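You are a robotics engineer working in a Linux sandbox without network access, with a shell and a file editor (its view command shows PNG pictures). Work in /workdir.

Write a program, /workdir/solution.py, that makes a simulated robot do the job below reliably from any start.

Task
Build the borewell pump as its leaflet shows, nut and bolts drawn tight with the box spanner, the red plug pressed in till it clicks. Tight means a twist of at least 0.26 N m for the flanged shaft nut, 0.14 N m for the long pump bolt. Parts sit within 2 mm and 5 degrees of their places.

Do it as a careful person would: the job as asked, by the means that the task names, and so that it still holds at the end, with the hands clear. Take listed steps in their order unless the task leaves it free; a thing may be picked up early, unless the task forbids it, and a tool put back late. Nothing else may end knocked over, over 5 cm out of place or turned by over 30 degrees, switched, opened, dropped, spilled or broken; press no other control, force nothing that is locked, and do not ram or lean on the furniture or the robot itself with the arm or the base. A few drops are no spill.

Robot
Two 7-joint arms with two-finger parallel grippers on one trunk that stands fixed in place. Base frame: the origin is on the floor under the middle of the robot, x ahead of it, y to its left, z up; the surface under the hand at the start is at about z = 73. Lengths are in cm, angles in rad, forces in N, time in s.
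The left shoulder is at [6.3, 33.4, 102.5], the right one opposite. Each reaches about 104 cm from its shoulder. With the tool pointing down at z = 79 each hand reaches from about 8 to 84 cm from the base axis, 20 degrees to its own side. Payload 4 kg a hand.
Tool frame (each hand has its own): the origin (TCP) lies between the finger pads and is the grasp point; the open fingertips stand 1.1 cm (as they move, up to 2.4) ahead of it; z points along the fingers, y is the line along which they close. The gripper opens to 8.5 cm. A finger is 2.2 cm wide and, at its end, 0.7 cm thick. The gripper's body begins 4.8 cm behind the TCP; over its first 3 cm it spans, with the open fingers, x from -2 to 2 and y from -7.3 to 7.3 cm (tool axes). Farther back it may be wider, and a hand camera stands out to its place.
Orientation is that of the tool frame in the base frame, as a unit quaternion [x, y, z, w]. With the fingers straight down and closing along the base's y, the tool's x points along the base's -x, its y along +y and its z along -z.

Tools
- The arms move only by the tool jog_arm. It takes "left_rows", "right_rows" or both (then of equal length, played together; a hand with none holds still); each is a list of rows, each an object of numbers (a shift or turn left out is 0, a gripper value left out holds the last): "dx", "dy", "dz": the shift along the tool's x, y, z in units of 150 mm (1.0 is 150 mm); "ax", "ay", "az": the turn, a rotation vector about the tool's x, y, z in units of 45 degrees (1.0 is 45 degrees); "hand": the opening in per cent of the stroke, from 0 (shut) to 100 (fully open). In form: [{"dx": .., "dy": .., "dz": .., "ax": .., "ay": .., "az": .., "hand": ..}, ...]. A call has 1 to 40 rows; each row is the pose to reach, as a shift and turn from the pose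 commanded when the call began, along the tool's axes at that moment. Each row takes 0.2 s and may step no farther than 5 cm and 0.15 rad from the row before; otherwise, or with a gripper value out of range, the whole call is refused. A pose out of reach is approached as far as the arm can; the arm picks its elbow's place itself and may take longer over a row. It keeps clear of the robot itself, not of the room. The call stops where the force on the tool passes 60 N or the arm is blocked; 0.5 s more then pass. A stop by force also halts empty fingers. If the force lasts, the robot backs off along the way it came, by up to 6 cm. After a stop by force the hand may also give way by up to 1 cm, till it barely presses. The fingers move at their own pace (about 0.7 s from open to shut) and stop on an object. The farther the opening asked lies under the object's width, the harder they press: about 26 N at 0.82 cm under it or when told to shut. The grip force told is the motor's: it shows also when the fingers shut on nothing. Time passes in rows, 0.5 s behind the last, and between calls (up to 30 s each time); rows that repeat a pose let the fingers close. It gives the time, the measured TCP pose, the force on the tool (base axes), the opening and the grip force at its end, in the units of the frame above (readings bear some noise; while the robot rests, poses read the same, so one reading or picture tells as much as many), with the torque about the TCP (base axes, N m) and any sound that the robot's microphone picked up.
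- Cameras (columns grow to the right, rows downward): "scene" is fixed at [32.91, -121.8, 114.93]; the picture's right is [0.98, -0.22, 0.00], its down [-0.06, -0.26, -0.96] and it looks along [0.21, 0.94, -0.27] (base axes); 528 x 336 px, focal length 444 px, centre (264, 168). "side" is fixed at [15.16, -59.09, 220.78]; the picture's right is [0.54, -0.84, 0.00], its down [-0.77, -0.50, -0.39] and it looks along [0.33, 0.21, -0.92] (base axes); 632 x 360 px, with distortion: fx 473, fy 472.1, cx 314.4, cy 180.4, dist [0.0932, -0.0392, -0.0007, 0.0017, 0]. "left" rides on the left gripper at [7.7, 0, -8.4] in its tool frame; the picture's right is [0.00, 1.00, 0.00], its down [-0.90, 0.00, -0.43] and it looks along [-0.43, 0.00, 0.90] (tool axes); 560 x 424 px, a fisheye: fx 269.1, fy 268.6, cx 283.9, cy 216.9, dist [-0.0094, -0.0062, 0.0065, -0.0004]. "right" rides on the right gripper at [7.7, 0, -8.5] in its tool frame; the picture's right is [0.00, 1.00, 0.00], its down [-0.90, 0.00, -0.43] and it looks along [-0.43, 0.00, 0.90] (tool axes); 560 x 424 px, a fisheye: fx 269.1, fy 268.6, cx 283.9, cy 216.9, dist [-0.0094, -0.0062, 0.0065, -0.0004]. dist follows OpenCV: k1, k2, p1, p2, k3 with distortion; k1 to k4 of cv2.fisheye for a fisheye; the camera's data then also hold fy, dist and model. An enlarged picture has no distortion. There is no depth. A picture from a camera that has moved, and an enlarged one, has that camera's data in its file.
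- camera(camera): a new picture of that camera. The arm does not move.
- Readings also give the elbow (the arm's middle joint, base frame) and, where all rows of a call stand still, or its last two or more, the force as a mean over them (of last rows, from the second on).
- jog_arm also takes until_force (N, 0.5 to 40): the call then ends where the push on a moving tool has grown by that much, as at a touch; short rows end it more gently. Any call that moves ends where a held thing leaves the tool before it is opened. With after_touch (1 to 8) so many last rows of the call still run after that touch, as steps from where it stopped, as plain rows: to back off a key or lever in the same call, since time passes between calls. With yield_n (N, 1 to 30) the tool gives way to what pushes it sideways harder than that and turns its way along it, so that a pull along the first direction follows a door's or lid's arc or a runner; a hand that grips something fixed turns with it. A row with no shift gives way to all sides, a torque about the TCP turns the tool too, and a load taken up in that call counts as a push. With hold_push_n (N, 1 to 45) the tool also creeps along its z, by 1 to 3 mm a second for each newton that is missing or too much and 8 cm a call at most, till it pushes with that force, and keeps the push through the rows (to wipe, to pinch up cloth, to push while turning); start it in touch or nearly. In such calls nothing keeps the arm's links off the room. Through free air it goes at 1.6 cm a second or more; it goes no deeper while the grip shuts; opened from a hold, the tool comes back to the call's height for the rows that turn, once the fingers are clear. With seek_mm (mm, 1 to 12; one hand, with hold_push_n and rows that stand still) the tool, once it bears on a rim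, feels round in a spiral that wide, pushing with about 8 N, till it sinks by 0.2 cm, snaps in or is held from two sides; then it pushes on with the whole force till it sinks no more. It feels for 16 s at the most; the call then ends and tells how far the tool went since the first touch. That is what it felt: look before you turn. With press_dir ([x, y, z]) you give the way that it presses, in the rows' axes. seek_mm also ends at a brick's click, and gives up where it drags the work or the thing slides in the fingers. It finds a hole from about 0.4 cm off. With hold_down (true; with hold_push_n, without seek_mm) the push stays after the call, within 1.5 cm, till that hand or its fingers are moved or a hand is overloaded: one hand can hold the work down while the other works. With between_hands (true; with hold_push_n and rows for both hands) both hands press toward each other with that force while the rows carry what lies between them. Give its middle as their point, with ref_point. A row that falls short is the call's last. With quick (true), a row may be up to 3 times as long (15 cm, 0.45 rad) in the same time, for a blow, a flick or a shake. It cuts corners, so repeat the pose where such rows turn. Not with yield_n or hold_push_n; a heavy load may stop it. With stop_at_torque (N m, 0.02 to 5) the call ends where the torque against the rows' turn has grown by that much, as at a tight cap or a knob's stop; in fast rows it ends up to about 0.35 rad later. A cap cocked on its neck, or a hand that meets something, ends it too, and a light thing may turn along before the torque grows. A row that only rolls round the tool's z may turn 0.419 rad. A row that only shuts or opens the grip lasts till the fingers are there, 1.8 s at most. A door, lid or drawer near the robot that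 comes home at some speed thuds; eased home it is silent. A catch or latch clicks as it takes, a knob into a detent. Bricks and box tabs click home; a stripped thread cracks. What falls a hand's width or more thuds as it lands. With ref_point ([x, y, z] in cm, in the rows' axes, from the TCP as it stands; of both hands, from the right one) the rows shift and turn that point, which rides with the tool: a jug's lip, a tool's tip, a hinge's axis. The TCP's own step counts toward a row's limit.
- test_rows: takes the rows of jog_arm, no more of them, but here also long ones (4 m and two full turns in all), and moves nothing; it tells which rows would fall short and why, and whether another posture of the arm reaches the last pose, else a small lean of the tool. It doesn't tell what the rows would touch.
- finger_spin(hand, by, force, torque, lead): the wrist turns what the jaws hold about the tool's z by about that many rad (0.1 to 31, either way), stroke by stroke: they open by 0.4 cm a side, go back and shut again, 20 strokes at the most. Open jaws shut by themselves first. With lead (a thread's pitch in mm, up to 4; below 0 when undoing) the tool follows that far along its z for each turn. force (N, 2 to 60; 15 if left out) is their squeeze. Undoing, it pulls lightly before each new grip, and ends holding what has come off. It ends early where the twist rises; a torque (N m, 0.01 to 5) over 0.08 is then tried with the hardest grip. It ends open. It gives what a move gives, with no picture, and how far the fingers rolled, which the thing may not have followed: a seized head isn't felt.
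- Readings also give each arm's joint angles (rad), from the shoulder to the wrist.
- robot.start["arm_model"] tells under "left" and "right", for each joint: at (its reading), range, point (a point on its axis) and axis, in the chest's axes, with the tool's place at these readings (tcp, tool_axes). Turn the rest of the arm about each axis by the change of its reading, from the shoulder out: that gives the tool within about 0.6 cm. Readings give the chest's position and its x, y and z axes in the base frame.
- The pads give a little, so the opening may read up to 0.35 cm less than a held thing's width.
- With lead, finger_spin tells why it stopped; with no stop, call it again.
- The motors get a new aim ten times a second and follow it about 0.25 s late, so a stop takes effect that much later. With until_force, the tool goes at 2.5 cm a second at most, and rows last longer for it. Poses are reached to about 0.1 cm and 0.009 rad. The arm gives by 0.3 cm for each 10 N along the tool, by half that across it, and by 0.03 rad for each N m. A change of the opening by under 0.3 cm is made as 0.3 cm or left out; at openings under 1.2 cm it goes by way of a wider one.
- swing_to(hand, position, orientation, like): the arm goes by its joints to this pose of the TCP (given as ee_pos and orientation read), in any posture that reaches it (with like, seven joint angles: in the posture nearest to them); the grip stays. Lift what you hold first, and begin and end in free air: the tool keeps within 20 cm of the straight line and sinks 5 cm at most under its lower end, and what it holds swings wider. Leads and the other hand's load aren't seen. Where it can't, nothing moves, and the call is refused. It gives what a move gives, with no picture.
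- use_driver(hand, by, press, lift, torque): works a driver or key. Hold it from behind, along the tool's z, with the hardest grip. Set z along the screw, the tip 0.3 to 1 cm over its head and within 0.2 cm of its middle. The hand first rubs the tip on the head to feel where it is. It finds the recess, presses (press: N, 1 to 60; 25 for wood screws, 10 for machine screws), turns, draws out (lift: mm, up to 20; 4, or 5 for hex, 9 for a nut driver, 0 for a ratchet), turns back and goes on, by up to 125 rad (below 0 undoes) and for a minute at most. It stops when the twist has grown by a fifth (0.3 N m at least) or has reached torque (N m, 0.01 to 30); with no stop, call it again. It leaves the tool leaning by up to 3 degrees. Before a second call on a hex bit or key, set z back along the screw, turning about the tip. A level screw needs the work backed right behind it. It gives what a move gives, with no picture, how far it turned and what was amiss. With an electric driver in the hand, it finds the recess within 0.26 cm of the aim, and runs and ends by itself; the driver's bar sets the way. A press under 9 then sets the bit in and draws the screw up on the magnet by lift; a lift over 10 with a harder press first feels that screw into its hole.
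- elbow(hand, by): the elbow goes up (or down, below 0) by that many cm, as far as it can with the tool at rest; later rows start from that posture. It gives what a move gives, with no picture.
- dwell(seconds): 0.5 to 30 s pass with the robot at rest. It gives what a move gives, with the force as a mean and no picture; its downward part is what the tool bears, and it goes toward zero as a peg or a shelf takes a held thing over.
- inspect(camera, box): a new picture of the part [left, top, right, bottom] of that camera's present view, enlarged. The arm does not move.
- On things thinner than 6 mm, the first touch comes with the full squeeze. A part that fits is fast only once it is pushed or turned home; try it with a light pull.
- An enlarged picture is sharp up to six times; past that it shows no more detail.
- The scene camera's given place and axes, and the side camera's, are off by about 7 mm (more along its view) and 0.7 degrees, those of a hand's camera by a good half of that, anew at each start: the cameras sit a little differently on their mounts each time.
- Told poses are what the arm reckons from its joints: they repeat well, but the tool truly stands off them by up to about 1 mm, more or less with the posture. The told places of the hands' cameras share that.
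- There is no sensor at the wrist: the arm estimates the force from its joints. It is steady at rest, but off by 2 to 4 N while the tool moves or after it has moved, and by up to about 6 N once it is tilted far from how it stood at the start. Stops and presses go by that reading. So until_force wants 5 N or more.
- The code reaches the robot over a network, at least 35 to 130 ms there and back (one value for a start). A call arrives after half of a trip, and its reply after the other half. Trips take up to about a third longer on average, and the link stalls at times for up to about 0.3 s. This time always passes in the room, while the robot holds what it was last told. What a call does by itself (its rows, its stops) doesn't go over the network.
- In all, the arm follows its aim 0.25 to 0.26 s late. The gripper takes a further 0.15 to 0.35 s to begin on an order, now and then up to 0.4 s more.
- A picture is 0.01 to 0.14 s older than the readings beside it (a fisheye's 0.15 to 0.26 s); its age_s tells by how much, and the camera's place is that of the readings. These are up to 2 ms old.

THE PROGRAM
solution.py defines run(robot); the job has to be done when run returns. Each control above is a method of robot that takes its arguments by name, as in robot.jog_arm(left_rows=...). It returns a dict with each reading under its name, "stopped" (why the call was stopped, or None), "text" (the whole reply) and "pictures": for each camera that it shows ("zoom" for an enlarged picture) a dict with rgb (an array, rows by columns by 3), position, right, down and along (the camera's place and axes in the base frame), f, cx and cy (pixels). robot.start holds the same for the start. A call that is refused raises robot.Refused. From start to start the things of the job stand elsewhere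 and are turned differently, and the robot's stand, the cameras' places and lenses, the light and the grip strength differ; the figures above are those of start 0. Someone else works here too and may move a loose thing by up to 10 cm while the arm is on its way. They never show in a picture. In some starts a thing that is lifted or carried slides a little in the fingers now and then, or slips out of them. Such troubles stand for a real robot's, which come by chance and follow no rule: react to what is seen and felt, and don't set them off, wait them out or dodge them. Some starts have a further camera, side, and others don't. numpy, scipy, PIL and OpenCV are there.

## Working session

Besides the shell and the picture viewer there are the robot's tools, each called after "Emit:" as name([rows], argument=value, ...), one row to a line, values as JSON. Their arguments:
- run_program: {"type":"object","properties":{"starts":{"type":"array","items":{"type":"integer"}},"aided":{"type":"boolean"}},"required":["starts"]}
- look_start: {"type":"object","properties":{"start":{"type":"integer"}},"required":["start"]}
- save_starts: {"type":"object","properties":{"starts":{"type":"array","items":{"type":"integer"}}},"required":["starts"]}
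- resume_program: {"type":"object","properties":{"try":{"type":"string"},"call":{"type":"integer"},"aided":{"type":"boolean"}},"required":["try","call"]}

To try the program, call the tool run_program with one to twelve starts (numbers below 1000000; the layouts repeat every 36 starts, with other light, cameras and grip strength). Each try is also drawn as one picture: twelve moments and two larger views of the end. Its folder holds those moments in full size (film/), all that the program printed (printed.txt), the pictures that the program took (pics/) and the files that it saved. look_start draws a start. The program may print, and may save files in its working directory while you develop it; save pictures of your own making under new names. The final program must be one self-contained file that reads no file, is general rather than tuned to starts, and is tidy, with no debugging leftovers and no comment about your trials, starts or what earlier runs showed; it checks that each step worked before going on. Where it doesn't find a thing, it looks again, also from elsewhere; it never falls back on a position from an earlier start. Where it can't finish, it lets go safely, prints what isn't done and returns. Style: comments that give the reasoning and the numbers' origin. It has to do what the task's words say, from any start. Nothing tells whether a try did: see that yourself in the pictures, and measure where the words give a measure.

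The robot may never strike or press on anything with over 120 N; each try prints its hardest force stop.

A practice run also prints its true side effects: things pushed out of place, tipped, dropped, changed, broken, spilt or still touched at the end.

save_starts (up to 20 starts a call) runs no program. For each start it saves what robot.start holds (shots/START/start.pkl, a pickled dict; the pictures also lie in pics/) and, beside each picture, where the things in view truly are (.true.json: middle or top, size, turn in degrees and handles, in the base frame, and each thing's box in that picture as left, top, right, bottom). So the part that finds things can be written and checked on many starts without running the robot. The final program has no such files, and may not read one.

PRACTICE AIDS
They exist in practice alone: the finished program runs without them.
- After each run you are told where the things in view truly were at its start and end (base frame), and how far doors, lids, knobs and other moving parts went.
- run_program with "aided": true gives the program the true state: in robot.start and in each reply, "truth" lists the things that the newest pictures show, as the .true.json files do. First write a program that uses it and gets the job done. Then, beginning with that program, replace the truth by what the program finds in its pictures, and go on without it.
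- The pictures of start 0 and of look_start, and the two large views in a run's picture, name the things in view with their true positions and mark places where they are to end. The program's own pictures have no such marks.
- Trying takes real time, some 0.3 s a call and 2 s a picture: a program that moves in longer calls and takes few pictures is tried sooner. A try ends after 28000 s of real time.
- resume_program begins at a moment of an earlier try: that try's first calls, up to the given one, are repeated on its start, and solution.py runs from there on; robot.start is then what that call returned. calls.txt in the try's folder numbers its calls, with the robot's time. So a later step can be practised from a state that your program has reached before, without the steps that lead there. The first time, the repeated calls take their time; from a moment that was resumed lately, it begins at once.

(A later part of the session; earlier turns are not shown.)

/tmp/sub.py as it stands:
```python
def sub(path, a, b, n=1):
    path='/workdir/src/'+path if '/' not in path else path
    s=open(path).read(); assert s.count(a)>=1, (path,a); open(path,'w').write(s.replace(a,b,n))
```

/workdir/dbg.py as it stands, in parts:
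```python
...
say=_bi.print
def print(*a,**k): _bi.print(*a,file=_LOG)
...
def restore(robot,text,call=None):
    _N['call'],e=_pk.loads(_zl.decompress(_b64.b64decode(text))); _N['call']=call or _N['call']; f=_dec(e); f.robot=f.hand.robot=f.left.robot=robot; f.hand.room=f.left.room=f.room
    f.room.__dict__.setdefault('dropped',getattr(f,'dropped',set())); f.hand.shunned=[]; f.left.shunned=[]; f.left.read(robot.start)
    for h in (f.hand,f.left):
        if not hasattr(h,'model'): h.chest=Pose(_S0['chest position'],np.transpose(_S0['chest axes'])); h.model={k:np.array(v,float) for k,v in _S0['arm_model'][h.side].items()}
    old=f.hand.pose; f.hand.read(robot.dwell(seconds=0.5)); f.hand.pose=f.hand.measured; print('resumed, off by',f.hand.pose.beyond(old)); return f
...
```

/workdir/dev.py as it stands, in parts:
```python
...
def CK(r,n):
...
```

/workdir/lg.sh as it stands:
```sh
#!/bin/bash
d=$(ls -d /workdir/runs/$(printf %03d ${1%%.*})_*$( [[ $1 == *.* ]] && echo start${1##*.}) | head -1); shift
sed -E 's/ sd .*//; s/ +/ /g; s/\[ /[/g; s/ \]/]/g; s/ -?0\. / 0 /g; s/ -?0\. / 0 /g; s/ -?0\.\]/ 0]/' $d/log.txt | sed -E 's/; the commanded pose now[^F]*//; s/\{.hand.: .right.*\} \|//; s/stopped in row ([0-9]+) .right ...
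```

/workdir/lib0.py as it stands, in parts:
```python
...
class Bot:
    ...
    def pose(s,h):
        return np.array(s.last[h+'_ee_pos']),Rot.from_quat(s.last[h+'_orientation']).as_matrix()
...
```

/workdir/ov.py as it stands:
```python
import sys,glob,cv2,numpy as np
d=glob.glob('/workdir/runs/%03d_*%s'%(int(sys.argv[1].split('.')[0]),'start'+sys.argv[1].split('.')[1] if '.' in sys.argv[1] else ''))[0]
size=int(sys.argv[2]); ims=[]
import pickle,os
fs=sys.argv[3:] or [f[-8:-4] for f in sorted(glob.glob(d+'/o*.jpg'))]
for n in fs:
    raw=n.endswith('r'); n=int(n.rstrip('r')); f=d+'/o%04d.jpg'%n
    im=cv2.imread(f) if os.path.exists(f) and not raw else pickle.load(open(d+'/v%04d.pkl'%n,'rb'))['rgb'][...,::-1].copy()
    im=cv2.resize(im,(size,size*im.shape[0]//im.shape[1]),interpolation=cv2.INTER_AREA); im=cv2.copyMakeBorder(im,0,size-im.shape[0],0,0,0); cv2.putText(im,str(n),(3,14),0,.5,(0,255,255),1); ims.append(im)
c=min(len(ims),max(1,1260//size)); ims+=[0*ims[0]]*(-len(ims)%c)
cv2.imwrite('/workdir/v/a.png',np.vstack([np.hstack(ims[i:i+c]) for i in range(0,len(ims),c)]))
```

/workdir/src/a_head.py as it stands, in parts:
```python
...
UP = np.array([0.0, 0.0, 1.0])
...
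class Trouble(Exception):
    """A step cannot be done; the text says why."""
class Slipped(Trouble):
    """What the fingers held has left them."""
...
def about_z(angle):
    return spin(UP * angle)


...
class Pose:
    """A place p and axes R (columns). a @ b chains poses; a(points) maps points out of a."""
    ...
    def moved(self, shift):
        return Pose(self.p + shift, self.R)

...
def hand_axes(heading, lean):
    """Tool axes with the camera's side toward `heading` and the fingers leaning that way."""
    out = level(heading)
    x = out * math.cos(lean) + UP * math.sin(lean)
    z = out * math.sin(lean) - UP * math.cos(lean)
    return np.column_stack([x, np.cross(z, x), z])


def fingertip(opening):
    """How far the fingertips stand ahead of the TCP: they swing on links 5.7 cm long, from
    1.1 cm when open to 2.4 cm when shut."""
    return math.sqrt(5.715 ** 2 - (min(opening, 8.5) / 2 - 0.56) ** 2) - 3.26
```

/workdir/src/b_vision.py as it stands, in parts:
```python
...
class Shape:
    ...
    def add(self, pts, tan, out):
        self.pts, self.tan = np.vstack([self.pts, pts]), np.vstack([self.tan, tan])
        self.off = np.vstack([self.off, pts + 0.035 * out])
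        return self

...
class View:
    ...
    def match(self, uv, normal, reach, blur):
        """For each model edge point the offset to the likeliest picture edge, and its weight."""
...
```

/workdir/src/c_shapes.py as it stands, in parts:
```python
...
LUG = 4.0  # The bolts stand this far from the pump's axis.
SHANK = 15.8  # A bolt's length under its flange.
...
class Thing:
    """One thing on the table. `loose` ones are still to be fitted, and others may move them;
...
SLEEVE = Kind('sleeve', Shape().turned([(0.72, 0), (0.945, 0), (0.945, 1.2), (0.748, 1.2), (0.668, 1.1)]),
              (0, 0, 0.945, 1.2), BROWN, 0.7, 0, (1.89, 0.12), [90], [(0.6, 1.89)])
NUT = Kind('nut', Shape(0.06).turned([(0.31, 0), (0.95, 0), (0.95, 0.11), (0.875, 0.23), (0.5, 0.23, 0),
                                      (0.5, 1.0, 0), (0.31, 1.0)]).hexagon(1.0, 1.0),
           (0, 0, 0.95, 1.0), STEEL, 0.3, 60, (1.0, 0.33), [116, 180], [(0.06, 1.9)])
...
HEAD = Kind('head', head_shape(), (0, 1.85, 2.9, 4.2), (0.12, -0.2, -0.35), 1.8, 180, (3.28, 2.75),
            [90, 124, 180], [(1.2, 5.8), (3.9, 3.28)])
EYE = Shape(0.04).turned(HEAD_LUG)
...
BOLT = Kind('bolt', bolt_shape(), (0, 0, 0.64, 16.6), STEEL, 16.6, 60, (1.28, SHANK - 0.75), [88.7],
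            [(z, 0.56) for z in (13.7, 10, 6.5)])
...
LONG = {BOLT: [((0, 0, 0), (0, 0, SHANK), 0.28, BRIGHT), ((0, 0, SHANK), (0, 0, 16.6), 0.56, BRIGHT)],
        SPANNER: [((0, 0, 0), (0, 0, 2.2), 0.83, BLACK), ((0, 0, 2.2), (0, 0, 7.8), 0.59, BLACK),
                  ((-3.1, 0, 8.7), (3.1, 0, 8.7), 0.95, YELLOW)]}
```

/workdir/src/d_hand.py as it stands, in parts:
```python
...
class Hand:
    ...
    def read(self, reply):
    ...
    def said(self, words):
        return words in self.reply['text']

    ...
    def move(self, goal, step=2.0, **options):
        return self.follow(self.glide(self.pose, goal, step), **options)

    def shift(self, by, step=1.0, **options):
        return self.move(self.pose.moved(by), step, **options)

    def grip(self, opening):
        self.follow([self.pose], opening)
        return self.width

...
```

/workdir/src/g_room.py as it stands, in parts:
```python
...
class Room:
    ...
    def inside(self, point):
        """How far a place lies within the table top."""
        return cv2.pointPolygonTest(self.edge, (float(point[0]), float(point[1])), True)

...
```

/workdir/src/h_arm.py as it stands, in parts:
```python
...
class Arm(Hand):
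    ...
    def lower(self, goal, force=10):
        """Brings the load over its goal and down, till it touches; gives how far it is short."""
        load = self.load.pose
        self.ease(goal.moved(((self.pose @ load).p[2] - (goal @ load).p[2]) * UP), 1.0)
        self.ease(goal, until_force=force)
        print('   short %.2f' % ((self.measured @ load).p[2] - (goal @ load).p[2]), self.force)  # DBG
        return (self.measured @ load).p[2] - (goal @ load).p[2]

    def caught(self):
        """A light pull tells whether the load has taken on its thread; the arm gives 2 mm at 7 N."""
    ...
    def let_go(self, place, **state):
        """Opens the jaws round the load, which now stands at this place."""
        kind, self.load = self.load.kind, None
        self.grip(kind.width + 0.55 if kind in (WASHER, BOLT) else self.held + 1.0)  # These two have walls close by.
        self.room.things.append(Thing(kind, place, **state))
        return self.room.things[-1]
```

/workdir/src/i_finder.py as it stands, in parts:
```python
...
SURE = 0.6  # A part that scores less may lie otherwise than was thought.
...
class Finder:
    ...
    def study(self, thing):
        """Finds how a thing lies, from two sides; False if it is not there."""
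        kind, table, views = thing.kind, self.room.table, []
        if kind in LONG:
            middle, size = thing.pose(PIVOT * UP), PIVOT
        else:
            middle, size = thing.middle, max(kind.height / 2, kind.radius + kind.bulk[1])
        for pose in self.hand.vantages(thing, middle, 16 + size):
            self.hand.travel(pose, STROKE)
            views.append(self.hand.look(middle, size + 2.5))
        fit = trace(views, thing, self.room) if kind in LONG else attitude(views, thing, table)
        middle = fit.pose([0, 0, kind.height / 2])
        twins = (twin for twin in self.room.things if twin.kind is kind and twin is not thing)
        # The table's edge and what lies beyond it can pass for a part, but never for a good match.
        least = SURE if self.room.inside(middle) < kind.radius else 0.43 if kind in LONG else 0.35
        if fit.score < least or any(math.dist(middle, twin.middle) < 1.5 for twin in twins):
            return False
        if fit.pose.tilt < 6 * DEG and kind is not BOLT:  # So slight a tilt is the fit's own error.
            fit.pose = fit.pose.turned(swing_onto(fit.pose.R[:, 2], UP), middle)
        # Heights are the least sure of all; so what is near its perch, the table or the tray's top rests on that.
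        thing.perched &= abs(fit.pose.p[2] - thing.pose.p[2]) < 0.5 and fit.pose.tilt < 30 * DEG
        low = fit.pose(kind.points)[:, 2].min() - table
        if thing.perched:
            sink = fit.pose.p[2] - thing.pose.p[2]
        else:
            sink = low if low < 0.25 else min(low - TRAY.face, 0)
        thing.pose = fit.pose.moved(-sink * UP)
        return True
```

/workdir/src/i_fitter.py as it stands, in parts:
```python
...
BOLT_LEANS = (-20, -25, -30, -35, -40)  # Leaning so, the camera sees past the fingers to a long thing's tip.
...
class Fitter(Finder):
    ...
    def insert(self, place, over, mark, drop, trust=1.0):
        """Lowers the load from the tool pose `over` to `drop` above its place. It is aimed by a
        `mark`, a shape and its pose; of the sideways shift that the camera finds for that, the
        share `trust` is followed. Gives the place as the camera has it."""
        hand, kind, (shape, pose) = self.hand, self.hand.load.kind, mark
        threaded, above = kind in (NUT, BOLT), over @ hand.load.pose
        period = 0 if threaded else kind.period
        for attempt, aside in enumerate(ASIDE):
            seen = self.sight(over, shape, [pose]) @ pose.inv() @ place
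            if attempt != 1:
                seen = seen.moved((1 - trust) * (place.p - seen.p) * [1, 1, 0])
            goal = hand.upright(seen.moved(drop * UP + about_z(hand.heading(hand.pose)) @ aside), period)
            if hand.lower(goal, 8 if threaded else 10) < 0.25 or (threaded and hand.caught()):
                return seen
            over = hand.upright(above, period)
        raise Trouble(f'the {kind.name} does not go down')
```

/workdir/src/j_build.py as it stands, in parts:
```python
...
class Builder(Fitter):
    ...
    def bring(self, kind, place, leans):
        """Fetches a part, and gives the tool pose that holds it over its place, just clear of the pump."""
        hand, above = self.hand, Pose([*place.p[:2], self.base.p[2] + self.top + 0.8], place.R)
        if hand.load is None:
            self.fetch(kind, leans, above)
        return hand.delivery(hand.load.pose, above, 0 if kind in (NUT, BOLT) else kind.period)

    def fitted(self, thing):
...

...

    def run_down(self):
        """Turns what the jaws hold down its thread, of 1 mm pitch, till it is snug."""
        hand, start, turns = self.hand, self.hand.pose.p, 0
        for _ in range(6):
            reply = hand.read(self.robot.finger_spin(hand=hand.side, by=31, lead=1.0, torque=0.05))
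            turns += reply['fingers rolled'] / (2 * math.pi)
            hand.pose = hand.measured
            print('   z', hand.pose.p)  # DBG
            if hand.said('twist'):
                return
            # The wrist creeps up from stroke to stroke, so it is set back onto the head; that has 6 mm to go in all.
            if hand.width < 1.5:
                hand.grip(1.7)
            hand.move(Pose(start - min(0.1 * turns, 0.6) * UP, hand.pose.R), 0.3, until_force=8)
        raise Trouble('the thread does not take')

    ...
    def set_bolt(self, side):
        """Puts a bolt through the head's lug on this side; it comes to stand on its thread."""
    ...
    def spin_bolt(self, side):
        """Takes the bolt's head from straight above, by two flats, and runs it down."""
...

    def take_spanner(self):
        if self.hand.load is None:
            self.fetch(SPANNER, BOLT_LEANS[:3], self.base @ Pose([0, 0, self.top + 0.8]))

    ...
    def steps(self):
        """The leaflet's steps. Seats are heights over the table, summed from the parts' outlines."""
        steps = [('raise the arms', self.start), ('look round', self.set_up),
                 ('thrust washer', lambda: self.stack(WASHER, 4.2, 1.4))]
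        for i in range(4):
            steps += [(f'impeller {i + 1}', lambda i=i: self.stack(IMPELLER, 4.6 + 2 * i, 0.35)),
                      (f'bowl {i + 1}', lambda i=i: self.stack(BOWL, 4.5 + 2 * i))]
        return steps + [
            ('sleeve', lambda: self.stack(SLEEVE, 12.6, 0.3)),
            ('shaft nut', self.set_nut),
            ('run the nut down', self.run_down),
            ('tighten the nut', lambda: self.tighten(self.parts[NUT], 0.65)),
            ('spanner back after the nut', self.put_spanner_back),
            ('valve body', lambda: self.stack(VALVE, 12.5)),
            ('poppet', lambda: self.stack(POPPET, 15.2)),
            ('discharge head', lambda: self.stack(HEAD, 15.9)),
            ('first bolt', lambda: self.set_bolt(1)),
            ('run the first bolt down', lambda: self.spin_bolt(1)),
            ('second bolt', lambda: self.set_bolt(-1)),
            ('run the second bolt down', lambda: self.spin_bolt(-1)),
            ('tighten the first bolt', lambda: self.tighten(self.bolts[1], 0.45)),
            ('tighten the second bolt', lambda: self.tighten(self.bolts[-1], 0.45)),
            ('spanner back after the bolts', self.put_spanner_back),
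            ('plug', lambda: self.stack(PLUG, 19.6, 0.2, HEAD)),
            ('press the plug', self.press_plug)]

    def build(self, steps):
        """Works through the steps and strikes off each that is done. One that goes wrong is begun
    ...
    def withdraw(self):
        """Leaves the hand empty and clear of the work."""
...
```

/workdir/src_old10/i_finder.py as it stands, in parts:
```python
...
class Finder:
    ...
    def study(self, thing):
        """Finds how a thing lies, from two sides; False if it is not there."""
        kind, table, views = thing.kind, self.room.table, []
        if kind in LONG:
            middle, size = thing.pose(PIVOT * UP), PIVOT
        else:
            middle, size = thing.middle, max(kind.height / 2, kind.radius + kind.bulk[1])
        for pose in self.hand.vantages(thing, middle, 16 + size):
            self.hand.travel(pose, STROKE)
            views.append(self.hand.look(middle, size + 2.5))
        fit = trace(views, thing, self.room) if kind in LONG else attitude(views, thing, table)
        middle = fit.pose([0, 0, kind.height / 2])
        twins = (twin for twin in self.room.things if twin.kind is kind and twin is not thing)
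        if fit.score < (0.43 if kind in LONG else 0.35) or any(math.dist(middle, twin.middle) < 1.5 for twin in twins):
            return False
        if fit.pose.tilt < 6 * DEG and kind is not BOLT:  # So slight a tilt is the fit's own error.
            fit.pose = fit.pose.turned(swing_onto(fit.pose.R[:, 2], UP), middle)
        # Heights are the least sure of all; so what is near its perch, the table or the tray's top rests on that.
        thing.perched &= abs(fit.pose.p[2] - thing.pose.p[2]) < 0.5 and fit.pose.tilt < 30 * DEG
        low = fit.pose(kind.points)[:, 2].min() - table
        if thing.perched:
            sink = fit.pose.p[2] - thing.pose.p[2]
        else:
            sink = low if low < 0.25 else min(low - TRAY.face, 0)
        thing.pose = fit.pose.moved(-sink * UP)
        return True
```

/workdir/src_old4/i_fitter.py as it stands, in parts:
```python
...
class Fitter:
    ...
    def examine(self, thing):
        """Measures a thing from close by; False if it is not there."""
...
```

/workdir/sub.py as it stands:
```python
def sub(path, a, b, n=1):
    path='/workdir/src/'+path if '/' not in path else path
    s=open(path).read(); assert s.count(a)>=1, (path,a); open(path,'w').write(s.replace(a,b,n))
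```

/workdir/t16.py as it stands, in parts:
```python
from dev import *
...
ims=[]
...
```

```bash
cd /workdir; grep -lE "nothing" runs/0[456]*_start*/log.txt | tr '\n' ' '; echo; for l in runs/0[56]*_start*/log.txt; do grep -E "examine BOLT|finger_spin|^==|plan" $l | awk '/examine BOLT/{a=b;b=$4;next} /finger_spin/{if(b!="")print a,b; a="";b="";next} {a="";b=""}'; done | awk 'NF==2{m=($1>$2)?$1:$2; print m}' | sort -n | uniq -c | tr -s ' ' | tr '\n' ';'; grep -h "finger_spin" runs/06[136]_*/log.txt | grep -oE "stopped: [a-z ,]+" | sort | uniq -c; cat src/d_hand.py | sed -n 60,171p
```

```text
runs/043_start7/log.txt runs/051_start5/log.txt runs/053_start10/log.txt runs/054_start2/log.txt runs/059_start16/log.txt runs/059_start19/log.txt runs/066_start55/log.txt 
 2 0.24; 1 0.29; 1 0.30; 1 0.33; 1 0.34; 1 0.35; 1 0.36; 2 0.38; 1 0.39; 1 0.40; 4 0.41; 4 0.42; 4 0.43; 3 0.44; 7 0.45; 5 0.46; 7 0.47; 1 0.48; 1 0.49; 2 0.50; 1 0.51; 2 0.53; 1 0.54; 9 0.55; 6 0.56; 9 0.57; 8 0.58; 5 0.59; 6 0.60; 6 0.61; 7 0.62; 1 0.63; 5 0.64; 2 0.65;      2 stopped: the grip shut on nothing 
     16 stopped: the jaws are shut, and hold nothing 
    104 stopped: the twist at the wrist rose to the torque asked for 
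        elbow = span * along / d + math.sqrt(UPPER_ARM ** 2 - along ** 2) * unit(UP - span * span[2] / d ** 2)
        bend = math.acos(np.clip(unit(span - elbow) @ pose.R[:, 2], -1, 1))
        return bend if bend < 1.95 else None  # The joint ends at 2.04 rad.

    def tool_at(self, joints):
        """The tool's pose at these joint angles, by the arm model."""
        model, pose = self.model, self.chest
        for point, axis, turn in zip(model['point'], model['axis'], joints - model['at']):
            pose = pose @ Pose([0, 0, 0]).turned(spin(axis * turn), point)
        return pose @ Pose(model['tcp'], model['tool_axes'].T)

    def posture(self, pose, like=None):
        """Joint angles for a pose, with the elbow up and all joints well within their ranges.
        Of the wrist's two ways to get there it takes the easier, or the one `like` has."""
        low, high = self.model['range'].T

        def strain(joints):
            miss = self.tool_at(joints).beyond(pose) * np.repeat([3, 100], 3)
            return np.r_[miss, joints[2], 0.5 * joints[4], (joints[4:] / 2.4) ** 4]

        seeds = [like[4:]] if like is not None else itertools.product([0], (1, -1), (2, -2))
        arm = [self.bearing(pose.p) * self.inward, 0.6, 0, 1.4]
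        return min((least_squares(strain, [*arm, *seed], bounds=(low, high), ftol=1e-3) for seed in seeds),
                   key=lambda found: found.cost).x

    def reaches(self, poses):
        """Whether the arm, in the posture that it has now, could follow these poses."""
        picked = np.unique(np.linspace(0, len(poses) - 1, 40).astype(int))
        text = self.robot.test_rows(**self.rows([poses[i] for i in picked]))['text']
        if 'fall short' in text: print('   TEST', self.joints.round(2), text[-200:])  # DBG
        return 'fall short' not in text

    def glide(self, start, goal, step, turn=0.13):
        """Poses from start to goal, at most `step` cm and `turn` rad apart."""
        swivel = self.heading(goal) - self.heading(start)
        rest = Rotation.from_matrix(start.R.T @ about_z(-swivel) @ goal.R).as_rotvec()
        n = max(1, math.ceil(max(np.linalg.norm(goal.p - start.p) / step,
                                 (abs(swivel) + np.linalg.norm(rest)) / turn)))
        return [Pose(start.p + t * (goal.p - start.p), about_z(t * swivel) @ start.R @ spin(t * rest))
                for t in np.arange(1, n + 1) / n]

    def rows(self, poses, opening=None):
        rows = []
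        for pose in poses:
            by = (self.pose.inv() @ pose).beyond(Pose([0, 0, 0])) / np.repeat([15, 45 * DEG], 3)
            rows.append(dict(zip(('dx', 'dy', 'dz', 'ax', 'ay', 'az'), by.tolist())))
            if opening is not None:
                rows[-1]['hand'] = float(np.clip(100 * opening / STROKE, 0, 100))
        return {self.side + '_rows': rows}

    def follow(self, poses, opening=None, **options):
        """Plays the poses as rows; False if the arm was stopped or fell short."""
        for i in range(0, len(poses), 40):
            reply = self.read(self.robot.jog_arm(**self.rows(poses[i:i + 40], opening), **options))
            self.pose = poses[i:i + 40][-1]
            off = self.measured.beyond(self.pose)
            halted = reply['stopped'] or self.said('stopped in row')
            if halted or np.linalg.norm(off[:3]) > 0.6 or np.linalg.norm(off[3:]) > 0.04 or 'hold_push_n' in options:
                if not halted and 'hold_push_n' not in options: print('   OFF', off, self.joints, reply['text'].split('\n')[:2], reply['text'].split('\n')[-2:])  # DBG
                self.pose = self.measured
                return False
        return True

    def move(self, goal, step=2.0, **options):
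        return self.follow(self.glide(self.pose, goal, step), **options)

    def shift(self, by, step=1.0, **options):
        return self.move(self.pose.moved(by), step, **options)

    def grip(self, opening):
        self.follow([self.pose], opening)
        return self.width

    def swing(self, joints):
        """Goes to these joint angles, in stages so short that the way is the straight one.
        A stage that is refused, as happens where the wrist is stretched out, is skipped."""
        for stride in (0.9, 0.4):
            for stage in np.linspace(self.joints, joints, int(np.abs(joints - self.joints).max() / stride) + 2)[1:]:
                pose = self.tool_at(stage)
                with contextlib.suppress(self.robot.Refused):
                    self.read(self.robot.swing_to(hand=self.side, position=pose.p.tolist(), like=stage.tolist(),
                                                  orientation=Rotation.from_matrix(pose.R).as_quat().tolist()))
                    self.pose = self.measured
            print('   swung', self.joints.round(2), 'off %.2f' % np.abs(self.joints - joints).max())  # DBG
            if np.abs(self.joints - joints).max() < 0.5:
                return

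    def aimed(self, eye, heading, lean=PLUMB):
        """The tool pose that puts the camera at `eye`."""
        R = hand_axes(heading, lean)
        return Pose(eye - R @ self.mount.p, R)

    def look(self, points=None, radius=0.0):
        """A picture; if points are given, enlarged to show `radius` cm around each."""
        # Pictures lag by up to 0.26 s, so the arm has to have been at rest for that long.
        self.read(self.robot.dwell(seconds=0.5))
        if points is None:
            picture = self.robot.camera(camera=self.side)['pictures'][self.side]
        else:
            camera = self.pose @ self.mount @ self.fix
            size, points = self.lens.size, np.atleast_2d(points)
            at = self.lens.project(points, camera)
            around = self.lens.f[0] * radius / np.maximum(np.linalg.norm(points - camera.p, axis=1), radius)[:, None]
            low, high = (at - around).min(0), (at + around).max(0)
            half = int(np.clip((high - low).max() / 2, 40, size[1] // 2))
            u, v = np.clip((low + high) / 2, half, size - half).astype(int).tolist()
            reply = self.robot.inspect(camera=self.side, box=[u - half, v - half, u + half, v + half])
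            picture = reply['pictures']['zoom']
        view = View(picture, self.fix, opening=self.width)
        self.mounts.append(self.measured.inv() @ view.told)
        self.pose = view.tool = view.told @ self.mount.inv()
        return view
```

```bash
cd /workdir; for r in 053_start10 054_start2 059_start16 059_start19; do echo $r; grep -m2 -B2 -A3 "nothing" runs/$r/log.txt | sed -E 's/ sd .*//; s/ +/ /g; s/\{.hand[^|]*\|//; s/ F \[.*//' | cut -c1-130 | head -9; done
```

```text
053_start10
 #561 examine BOLT 0.29 d [ 0.06 0.02 0. -2.99 -1.73 6.85]
 #564 examine BOLT 0.29 d [ 0.02 -0.04 -0. -3.15 -1.66 4.37]
 #566 t1413 finger_spin  fingers rolled: 0.0 strokes: 0 stopped: the jaws are shut, and hold nothing
 z [ 57.42 -28.9 95.31]
Stopped: the thread does not take. Not done: second bolt, tighten the first bolt, tighten the second bolt, spanner back after the 
 elbow 8.8 [ 0.23 0.56 0.26 1.4 2.98 -1.19 -1.88] [ 0.03 -0.03 -0.04 0. 0. 0. ]
054_start2
 plan sleeve cost 2.8 lean 39 turn -20
 TEST [ 0.52 1.41 -0.62 0.6 -1.88 -0.77 2.14] right hand would fall short: row 31, 32, 33, 34, 35, 36, 37, 38 (row 31: joint 7 at 
 swing refused it found no way there; nothing moved
Stopped: the arm cannot unwind. Not done: sleeve, shaft nut, tighten the nut, spanner back after the nut, valve body, poppet, disc
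 TEST [ 0.52 1.41 -0.64 0.61 -1.86 -0.77 2.13] right hand would fall short: row 38, 39, 40 (row 38: joint 6, 7 at its end (1 is at
 swung [-0.56 0.47 -0.04 1.3 -0.41 1.2 1.24] off 0.02
059_start16
 #566 t1395 finger_spin  fingers rolled: 15.708 strokes: 6
 z [ 57.48 -20.98 94.53]
 #567 t1436 finger_spin  fingers rolled: 5.603 strokes: 3 stopped: the grip shut on nothing
 z [ 57.38 -21.04 94.79]
Stopped: the thread does not take. Not done: first bolt, second bolt, tighten the first bolt, tighten the second bolt, spanner bac
059_start19
 #408 t946 finger_spin  fingers rolled: 15.533 strokes: 6
 z [ 57.47 -25.05 89.99]
 #409 t1023 finger_spin  fingers rolled: 4.363 strokes: 7 stopped: the grip shut on nothing
 z [ 57.57 -24.96 90.28]
Stopped: the thread does not take. Not done: shaft nut, tighten the nut, spanner back after the nut, valve body, poppet, discharge
```

```bash
cd /workdir; cat > /tmp/e.py <<'EOF'
import sys; sys.path.insert(0,'/workdir')
from sub import sub
sub('i_fitter.py',"""            if hand.lower(goal, 8 if threaded else 10) < 0.25 or (threaded and hand.caught()):
                return seen
""","""            short = hand.lower(goal, 8 if threaded else 10)
            if short < 0.25 or (threaded and hand.caught()):
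                return seen
            if shape is EYE and short > SHANK - drop - 2.5:  # A touch on the lug tells how far the bolt has truly slid.
                hand.load.pose = hand.load.pose @ Pose(np.clip(SHANK - drop - short, -1, 1) * UP)
""")
s=open('/workdir/src/j_build.py').read()
a=s.index("    def run_down(self):"); b=s.index("    def take_spanner(self):")
s=s[:a]+'''    def run_down(self, thing):
        """Turns the nut or bolt between the jaws down its thread, of 1 mm pitch, till it is snug."""
        hand, start, turns = self.hand, self.hand.pose.p, 0
        for _ in range(6):
            reply = hand.read(self.robot.finger_spin(hand=hand.side, by=31, lead=1.0, torque=0.05))
            turns += reply['fingers rolled'] / (2 * math.pi)
            hand.pose = hand.measured
            print('   z', hand.pose.p)  # DBG
            if hand.said('twist'):
                return
            if hand.width < 1.5:
                hand.grip(1.7)
            if turns < 0.1 and hand.said('nothing'):  # Then it has to be sought and set anew.
                thing.loose = thing.begun = True
                self.room.dropped.add(thing.kind)
                raise Slipped(f'the {thing.kind.name} does not stay on its thread')
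            # The wrist creeps up from stroke to stroke, so it is set back onto the head; that has 6 mm to go in all.
            hand.move(Pose(start - min(0.1 * turns, 0.6) * UP, hand.pose.R), 0.3, until_force=8)
        raise Trouble('the thread does not take')

    def fit_nut(self):
        """Sets the nut on the shaft's end and runs it down."""
        if NUT not in self.parts or self.parts[NUT].loose:
            place = self.base @ Pose([0, 0, 13.8])
            self.insert(place, self.bring(NUT, place, (0,)), (SLEEVE.shape, self.parts[SLEEVE].pose), 0.6)
            self.hand.load, self.parts[NUT] = None, Thing(NUT, place)  # From here on the thread holds it.
            self.room.things.append(self.parts[NUT])
        self.run_down(self.parts[NUT])
        self.fitted(self.parts[NUT])

    def fit_bolt(self, side):
        """Puts a bolt through the head's lug on this side, where it comes to stand on its thread.
        Then takes its head from straight above, by two flats, and runs it down."""
        hand, lug = self.hand, self.parts[HEAD].pose @ Pose([0, side * LUG, 0])
        place = lug @ Pose([0, 0, 2.6 - SHANK])
        if side not in self.bolts or self.bolts[side].loose:
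            over = self.bring(BOLT, place, BOLT_LEANS)
            # A bolt from the table is held by its shank, so it has to be let go higher up.
            seen = self.insert(place, over, (EYE, lug), 0.95 if hand.taken.perched else 3.85)
            self.bolts[side] = hand.let_go(Pose(seen.p + 0.65 * UP, about_z((hand.pose @ hand.load.pose).yaw)))
        bolt = self.bolts[side]
        hand.shift(3 * UP)
        for _ in range(2):  # The first look may call for a turn of the hand; then it looks again.
            point = bolt.pose([0, 0, SHANK + 0.2 + fingertip(1.0)])
            grasps = (Pose(point, hand_axes(bolt.pose.yaw + k * BOLT.period, 0)) for k in range(6))
            grasp = min(grasps, key=hand.awkward)
            hand.move(grasp.moved(2 * UP))
            self.examine(bolt)
        hand.move(grasp, 0.3, until_force=8)
        self.run_down(bolt)
        bolt.pose = place
        self.wanted.remove(BOLT)

'''+s[b:]
open('/workdir/src/j_build.py','w').write(s)
sub('j_build.py',"""            ('shaft nut', self.set_nut),
            ('run the nut down', self.run_down),
""","""            ('shaft nut', self.fit_nut),
""")
sub('j_build.py',"""            ('first bolt', lambda: self.set_bolt(1)),
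            ('run the first bolt down', lambda: self.spin_bolt(1)),
            ('second bolt', lambda: self.set_bolt(-1)),
            ('run the second bolt down', lambda: self.spin_bolt(-1)),
""","""            ('first bolt', lambda: self.fit_bolt(1)),
            ('second bolt', lambda: self.fit_bolt(-1)),
""")
EOF
python3 /tmp/e.py; cat ex4.py ex14.py rs.sh mk.sh; grep -n "def said" -A3 src/d_hand.py; grep -m1 "finger_spin" runs/066_start55/log.txt | cut -c1-300; python3 t16.py 66.52:462 66.52:615 66.52:239 66.52:498 66.52:532 | cut -c1-200
```

```text
_run=run
@guarded
def run(robot):
    _run(robot); say(open('log.txt').read().strip().split('\n')[-1][:150])

@guarded
def run(robot):
    f=restore(robot,_CK); f.hand.load=None
    f.build(f.steps()[_A:_B]); f.withdraw(); say('DONE')
#!/bin/bash
# rs.sh RUN CALL extra.py : builds a solution that resumes from that checkpoint
cd /workdir; d=$(ls -d runs/$(printf %03d ${1%%.*})_*$( [[ $1 == *.* ]] && echo start${1##*.}) | head -1)
echo "_CK='$(cat $d/ck$2.txt)'" > /tmp/ck.py; ./mk.sh dbg.py /tmp/ck.py $3; echo $d
#!/bin/bash
cd /workdir; cat src/*.py "$@" > solution.py; python3 -c "import ast;ast.parse(open('solution.py').read())" && wc -l solution.py
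35:    def said(self, words):
36-        return words in self.reply['text']
37-
38-    @property
  #354 t753 finger_spin {'hand': 'right', 'by': 31, 'lead': 1.0, 'torque': 0.05} | fingers rolled: 17.104 strokes: 6 F [-0.1, 0.8, -1.5] T [-0.05, 0.0, 0.21] w 1.64
   study impeller 154:0.56:127 159:0.37:33 17:0.33:14 18:0.31:6 3:0.31:4
66.52:462 22s 0.56 tilt 154 [ 56.775 -37.389  74.172]
   study impeller 154:0.56:131 160:0.35:23 19:0.33:17 18:0.32:12 19:0.31:4
66.52:615 24s 0.56 tilt 154 [ 56.771 -37.397  74.168]
   study impeller 155:0.57:135 162:0.35:26 16:0.33:16 162:0.33:13 19:0.33:13
66.52:239 26s 0.57 tilt 155 [ 56.766 -37.406  74.127]
   study impeller 89:0.37:35 62:0.23:-37 114:0.22:-44 114:0.21:-48 92:0.20:-50
66.52:498 23s 0.37 tilt 89 [ 18.141 -12.724  74.587]
   study impeller 90:0.38:39 62:0.24:-32 61:0.24:-34 61:0.23:-36 114:0.23:-39
66.52:532 24s 0.38 tilt 90 [18.112 -7.801 75.502]
```

```bash
cd /workdir; python3 - <<'EOF'
from sub import sub
sub('j_build.py',"""            if turns < 0.1 and hand.said('nothing'):  # Then it has to be sought and set anew.""","""            if turns < 0.1 and 'nothing' in reply['text']:  # The jaws find none; it has to be sought and set anew.""")
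EOF
cat > /tmp/ex.py <<'EOF'

@guarded
def run(robot):
    f=restore(robot,_CK); f.hand.load=None; f.wanted.append(BOLT)
    f.build(f.steps()[19:]); f.withdraw(); say('DONE')
EOF
./rs.sh 66.55 604 /tmp/ex.py
```

```text
2333 solution.py
runs/066_start55
```

Emit:
resume_program(try="066_start55", call=604)

```text
start 55: the program ran to its end; ended at 2885 s after 748 calls; force stops 0; side effects: none; picture: runs/067_start55/film.png
truly, at the start (base frame, cm): fibre thrust washer middle [63.7, -3.8, 74.7], turned -90.0 degrees; black stage impeller middle [37.9, -30.2, 74.0], turned 75.0 degrees; cream diffuser bowl middle [50.1, -34.8, 74.2], turned -153.0 degrees; black stage impeller middle [61.2, 7.6, 74.0], turned 66.0 degrees; cream diffuser bowl middle [37.0, -56.1, 74.2], turned -100.0 degrees; black stage impeller middle [56.1, -12.1, 74.0], turned -91.0 degrees; cream diffuser bowl middle [68.2, -25.9, 74.2], turned 158.0 degrees; black stage impeller middle [69.8, -17.2, 74.0], turned 164.0 degrees; cream diffuser bowl middle [58.2, -45.5, 74.2], turned 60.0 degrees; bronze shaft sleeve middle [45.0, -7.3, 73.6], turned 32.0 degrees; grey valve body middle [68.8, -35.8, 74.9], turned -98.0 degrees; blue valve poppet middle [44.3, -16.4, 74.3], turned -80.0 degrees; brass discharge head middle [73.4, -56.4, 75.1], turned 6.0 degrees; flanged shaft nut middle [63.7, -8.5, 74.7], turned -90.0 degrees; long pump bolt middle [71.8, 4.5, 81.7], turned -90.0 degrees; long pump bolt middle [72.2, 0.4, 81.7], turned -90.0 degrees
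truly, at the end (base frame, cm): fibre thrust washer middle [57.5, -24.9, 77.4], turned -81.0 degrees; black stage impeller middle [57.5, -25.0, 78.6], turned 89.0 degrees; cream diffuser bowl middle [57.6, -25.0, 80.8], turned -145.0 degrees; black stage impeller middle [57.5, -25.0, 84.6], turned 30.0 degrees; cream diffuser bowl middle [57.5, -25.0, 78.8], turned -54.0 degrees; black stage impeller middle [57.5, -25.0, 80.6], turned -92.0 degrees; cream diffuser bowl middle [57.6, -25.0, 84.8], turned 131.0 degrees; black stage impeller middle [57.5, -25.0, 82.6], turned 148.0 degrees; cream diffuser bowl middle [57.6, -25.0, 82.8], turned 86.0 degrees; bronze shaft sleeve middle [57.5, -25.0, 86.2], turned 7.0 degrees; grey valve body middle [57.7, -24.9, 87.5], turned -85.0 degrees; blue valve poppet middle [57.6, -24.9, 89.6], turned -93.0 degrees; brass discharge head middle [57.7, -24.9, 91.1], turned 93.0 degrees; flanged shaft nut middle [57.5, -25.0, 87.3], turned -113.0 degrees; long pump bolt middle [57.0, -28.1, 84.3], turned -120.0 degrees; long pump bolt middle [57.5, -21.0, 84.2], turned -177.0 degrees
EXC Trouble('the bolt could not be found and taken')
```

```bash
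cd /workdir; W=140 ./lg.sh 67 . 900 | grep -vE "^ (File|~|\^|  )" | head -40; python3 ov.py 67 420 608 611; ls runs/067_start55/o*.jpg | head -8
```

```text
resumed, off by [-0.06 -0.01 -0.007 0 0.006 0]
 #609 examine BOLT 0.33 d [0.02 -0.08 -0.06 -3.19 -2.76 -8.28]
 #612 examine BOLT 0.31 d [0.07 -0.02 0 -3.32 -2.74 -4.]
 #614 t1474 finger_spin  fingers rolled: 0.0 strokes: 0 stopped: the grip shut on nothing F [0.3, 0.0, -0.3] T [0.05, 0.19, 0.14] w 0.0
 z [57.26 -28.93 95.19]
SLIP the bolt does not stay on its thread [57.26 -28.93 95.19]
 rough bolt 0.26 0.03 [46.4 11. 73.005] [46.758 13.25 73.251] 89
 rough bolt 0.24 0.02 [46.8 20.8 73.005] [46.885 16.006 73.251] 89
 rough bolt 0.18 0.07 [75.6 0.6 73.005] [74.556 1.214 78.828] 126
 stock [('plug', 40.2, -49.0)]
 rough bolt 0.24 0.05 [75.8 1.2 73.005] [70.22 -1.261 76.986] 116
 rough bolt 0.20 0.03 [46.6 17.4 73.005] [46.701 12.41 73.25] 89
 rough bolt 0.18 0.02 [46.8 27. 73.005] [47.058 24.283 73.251] 89
 stock [('plug', 40.2, -49.2)]
 rough bolt 0.17 0.04 [70.8 -51.8 73.005] [70.54 -50.228 73.256] 89
 rough bolt 0.14 0.02 [58. -74.8 73.005] [58.243 -69.27 73.251] 89
 rough bolt 0.14 0.03 [46.8 18. 73.005] [46.642 13.025 73.252] 89
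 stock [('plug', 40.2, -49.0)]
 rough bolt 0.24 0.03 [46.6 15.8 73.005] [46.745 12.157 73.251] 89
 rough bolt 0.23 0.03 [46.2 6.2 73.005] [46.446 5.86 73.252] 89
 rough bolt 0.18 0.06 [75.6 0.6 73.005] [74.568 1.659 78.513] 125
 stock [('plug', 40.2, -49.0)]
 rough bolt 0.23 0.03 [75.8 1.8 73.005] [73.946 10.123 75.98] 75
 rough bolt 0.20 0.03 [46.6 16.8 73.005] [46.706 13.159 73.25] 89
 rough bolt 0.18 0.02 [46.8 26.4 73.005] [47.021 21.453 73.251] 89
 stock [('plug', 40.2, -49.2)]
 rough bolt 0.16 0.04 [70.8 -51.8 73.005] [70.69 -51.291 73.252] 89
 rough bolt 0.15 0.02 [58. -74.8 73.005] [58.213 -71.216 73.251] 89
 rough bolt 0.14 0.29 [21. -47.8 73.005] [20.049 -52.868 79.214] 136
 stock [('plug', 40.2, -49.0), ('bolt~', 20.0, -52.9)]
 wound [0.17 0.53 1.39 2.07 -0.44 1.15 1.]
 swung [-0.52 0.48 0.02 1.2 0.07 1.62 0.44] off 0.01
 #794,798 trace bolt 0.99 tilt 145 mid [21.89 -52.13 80.62] low 0.51 axis [-0.48 0.3 -0.82]
 push right bolt [25.913 -54.616 87.53] [3.5 0 0] [0.195 0.342 -0.919] True -12
 TEST [-1.25 0.68 -0.01 2.28 -0.6 0.54 1.84] , 10, 11, 12, 13, 14, 15, 16, 17, 18, 19, 20, 21, 22, 23, 24, 25, 26 (row 9: joint 4 at its end
 TEST [-1.25 0.68 -0.01 2.28 -0.6 0.54 1.84] , 16, 17, 18, 19, 20, 21, 22, 23, 24, 25, 26, 27, 28, 29, 30, 31, 32 (row 11: joint 4 at its en
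 TEST [-1.25 0.68 -0.01 2.28 -0.6 0.54 1.84] 24, 25, 26, 27, 28, 29, 30, 31, 32, 33, 34, 35, 36, 37, 38, 39, 40 (row 11: joint 4 at its end 
 TEST [-1.25 0.68 -0.01 2.28 -0.6 0.54 1.84] 23, 24, 25, 26, 27, 28, 29, 30, 31, 32, 33, 34, 35, 36, 37, 38, 39, 40 (row 9: joint 4 at its e
 TEST [-1.25 0.68 -0.01 2.28 -0.6 0.54 1.84] 19, 20, 21, 22, 23, 24, 25, 26, 27, 28, 29, 30, 31, 32, 33, 34, 35 (row 12: joint 4 at its end 
 TEST [-1.25 0.68 -0.01 2.28 -0.6 0.54 1.84] 24, 25, 26, 27, 28, 29, 30, 31, 32, 33, 34, 35, 36, 37, 38, 39, 40 (row 13: joint 4 at its end 
runs/067_start55/o0609.jpg
runs/067_start55/o0612.jpg
runs/067_start55/o0794.jpg
runs/067_start55/o0798.jpg
runs/067_start55/o0817.jpg
runs/067_start55/o0821.jpg
runs/067_start55/o0911.jpg
runs/067_start55/o0915.jpgTraceback (most recent call last):
  File "/workdir/ov.py", line 8, in <module>
    im=cv2.imread(f) if os.path.exists(f) and not raw else pickle.load(open(d+'/v%04d.pkl'%n,'rb'))['rgb'][...,::-1].copy()
                                                                       ~~~~^^^^^^^^^^^^^^^^^^^^^^^
FileNotFoundError: [Errno 2] No such file or directory: '/workdir/runs/067_start55/v0608.pkl'
```

```bash
cd /workdir; python3 - <<'EOF'
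from dev import *
for r,n in (('66.55',76),('66.52',73)):
    f=CK(r,n); print(cv2.approxPolyDP(f.room.edge,1.0,True).reshape(-1,2).round(0).tolist())
EOF
python3 ov.py 67 300 794 798 609
```

```text
[[97.0, -84.0], [97.0, 19.0], [90.0, 23.0], [53.0, 34.0], [42.0, 34.0], [19.0, 28.0], [20.0, -49.0], [31.0, -82.0], [55.0, -85.0]]
[[97.0, -84.0], [97.0, 18.0], [88.0, 24.0], [53.0, 34.0], [39.0, 34.0], [20.0, 28.0], [18.0, -47.0], [23.0, -66.0], [29.0, -81.0], [49.0, -84.0]]
```

View /workdir/v/a.png

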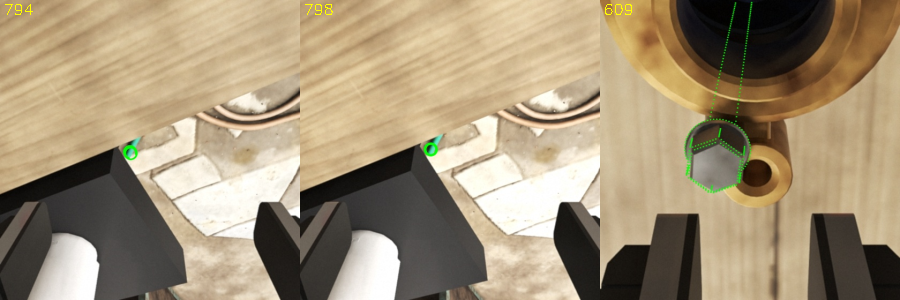

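```bash
cd /workdir; python3 - <<'EOF'
from sub import sub
sub('i_finder.py',"""        # The table's edge and what lies beyond it can pass for a part, but never for a good match.
        least = SURE if self.room.inside(middle) < kind.radius else 0.43 if kind in LONG else 0.35
        if fit.score < least or any(math.dist(middle, twin.middle) < 1.5 for twin in twins):
            return False
""","""        if fit.score < (0.43 if kind in LONG else 0.35) or any(math.dist(middle, twin.middle) < 1.5 for twin in twins):
            return False
        if min(map(self.room.inside, Thing(kind, fit.pose).hull)) < 1:  # What shows beyond the table's edge is no part.
            return False
""")
EOF
cat > /tmp/ex.py <<'EOF'

@guarded
def run(robot):
    f=restore(robot,_CK); f.hand.load=None; f.wanted.append(BOLT)
    f.bolts[-1]=min((t for t in f.room.things if t.kind is BOLT),key=lambda t:math.dist(t.pose.p,f.bolts[-1].pose.p))
    f.build(f.steps()[19:]); f.withdraw(); say('DONE')
EOF
./rs.sh 66.55 604 /tmp/ex.py
```

```text
2334 solution.py
runs/066_start55
```

Emit:
resume_program(try="066_start55", call=604)

```text
start 55: the program ran to its end; ended at 2070 s after 271 calls; force stops 0; side effects: none; picture: runs/068_start55/film.png
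truly, at the start (base frame, cm): fibre thrust washer middle [63.7, -3.8, 74.7], turned -90.0 degrees; black stage impeller middle [37.9, -30.2, 74.0], turned 75.0 degrees; cream diffuser bowl middle [50.1, -34.8, 74.2], turned -153.0 degrees; black stage impeller middle [61.2, 7.6, 74.0], turned 66.0 degrees; cream diffuser bowl middle [37.0, -56.1, 74.2], turned -100.0 degrees; black stage impeller middle [56.1, -12.1, 74.0], turned -91.0 degrees; cream diffuser bowl middle [68.2, -25.9, 74.2], turned 158.0 degrees; black stage impeller middle [69.8, -17.2, 74.0], turned 164.0 degrees; cream diffuser bowl middle [58.2, -45.5, 74.2], turned 60.0 degrees; bronze shaft sleeve middle [45.0, -7.3, 73.6], turned 32.0 degrees; grey valve body middle [68.8, -35.8, 74.9], turned -98.0 degrees; blue valve poppet middle [44.3, -16.4, 74.3], turned -80.0 degrees; brass discharge head middle [73.4, -56.4, 75.1], turned 6.0 degrees; flanged shaft nut middle [63.7, -8.5, 74.7], turned -90.0 degrees; long pump bolt middle [71.8, 4.5, 81.7], turned -90.0 degrees; long pump bolt middle [72.2, 0.4, 81.7], turned -90.0 degrees
truly, at the end (base frame, cm): cream diffuser bowl middle [57.5, -25.0, 80.8], turned -145.0 degrees; cream diffuser bowl middle [57.5, -25.0, 78.8], turned -54.0 degrees; cream diffuser bowl middle [57.5, -25.0, 84.8], turned 129.0 degrees; cream diffuser bowl middle [57.5, -25.0, 82.8], turned 85.0 degrees; grey valve body middle [57.5, -25.0, 87.5], turned -87.0 degrees; brass discharge head middle [57.5, -25.0, 91.1], turned 90.0 degrees; long pump bolt middle [57.5, -29.0, 84.2], turned -99.0 degrees; long pump bolt middle [57.5, -21.0, 84.2], turned 131.0 degrees; red dust plug middle [57.5, -25.0, 93.4], turned 121.0 degrees
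DONE
```

```bash
cd /workdir; W=120 ./lg.sh 68 "SLIP|AGAIN|==|trace|short|missed|plan|held BOLT|stock|thud|turn (l|r)" 900 | head -40
```

```text
 #615 t1475 jog_arm {} | heard: thud F [-0.8, -0.5, -0.8] T [0.04, -0.1, 0.25] w 1.68
SLIP the bolt does not stay on its thread [57.48 -28.96 94.96]
 #621,625 trace bolt 0.58 tilt 176 mid [55.36 -26.54 83.05] low 1.73 axis [-0.05 0.06 -1.]
 #629,633 trace bolt 0.51 tilt 176 mid [56.18 -27.55 83.94] low 2.62 axis [0.05 -0.05 -1.]
 #637,641 trace bolt 0.57 tilt 178 mid [55.59 -26.87 82.45] low 1.13 axis [-0.02 0.02 -1.]
 stock [('plug', 40.2, -49.0), ('bolt~', 49.0, -34.6)]
 #689,693 trace bolt 0.70 tilt 94 mid [49.03 -34.51 74.02] low -0.10 axis [-0.81 -0.58 -0.06]
 turn right bolt tilt 94 -> 89 lean 0 -> -5 head 35 turn 90 at [49.655 -41.078] drop 0.3
 #707,711 trace bolt 0.66 tilt 89 mid [49.46 -41. 73.51] low 0.02 axis [-0.19 -0.98 0.02]
 #720 held BOLT 0.60 d [0.14 -0.04 0 0.29 -0.21 -1.05]
 short 0.02 [1.1 0.6 -0.5]
== second bolt at call 739 t 1865
 plan spanner cost 0.6 lean -20 turn 157
 TEST [0.12 0.58 0.08 1.39 -0.05 1.18 -0.33] right hand would fall short: row 32, 33 (row 32: joint 7 at its end (1 is a
 plan spanner cost 0.6 lean -20 turn 157
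 short -0.00 [0.5 0.9 0.6]
== tighten the first bolt at call 781 t 1934
 short -0.01 [2.1 0.5 -1.7]
 short 0.03 [1.8 -0.3 -0.3]
== tighten the second bolt at call 839 t 1999
 short -0.00 [-0.7 1. 0]
== spanner back after the bolts at call 850 t 2019
 plan plug cost 0.0 lean 30 turn 61
 plan plug cost 0.0 lean 30 turn 61
 short -0.06 [-1.8 1.5 2.7]
== plug at call 869 t 2052
== press the plug at call 873 t 2065
```

```bash
cd /workdir; ./mk.sh dbg.py ex4.py
```

```text
2332 solution.py
```

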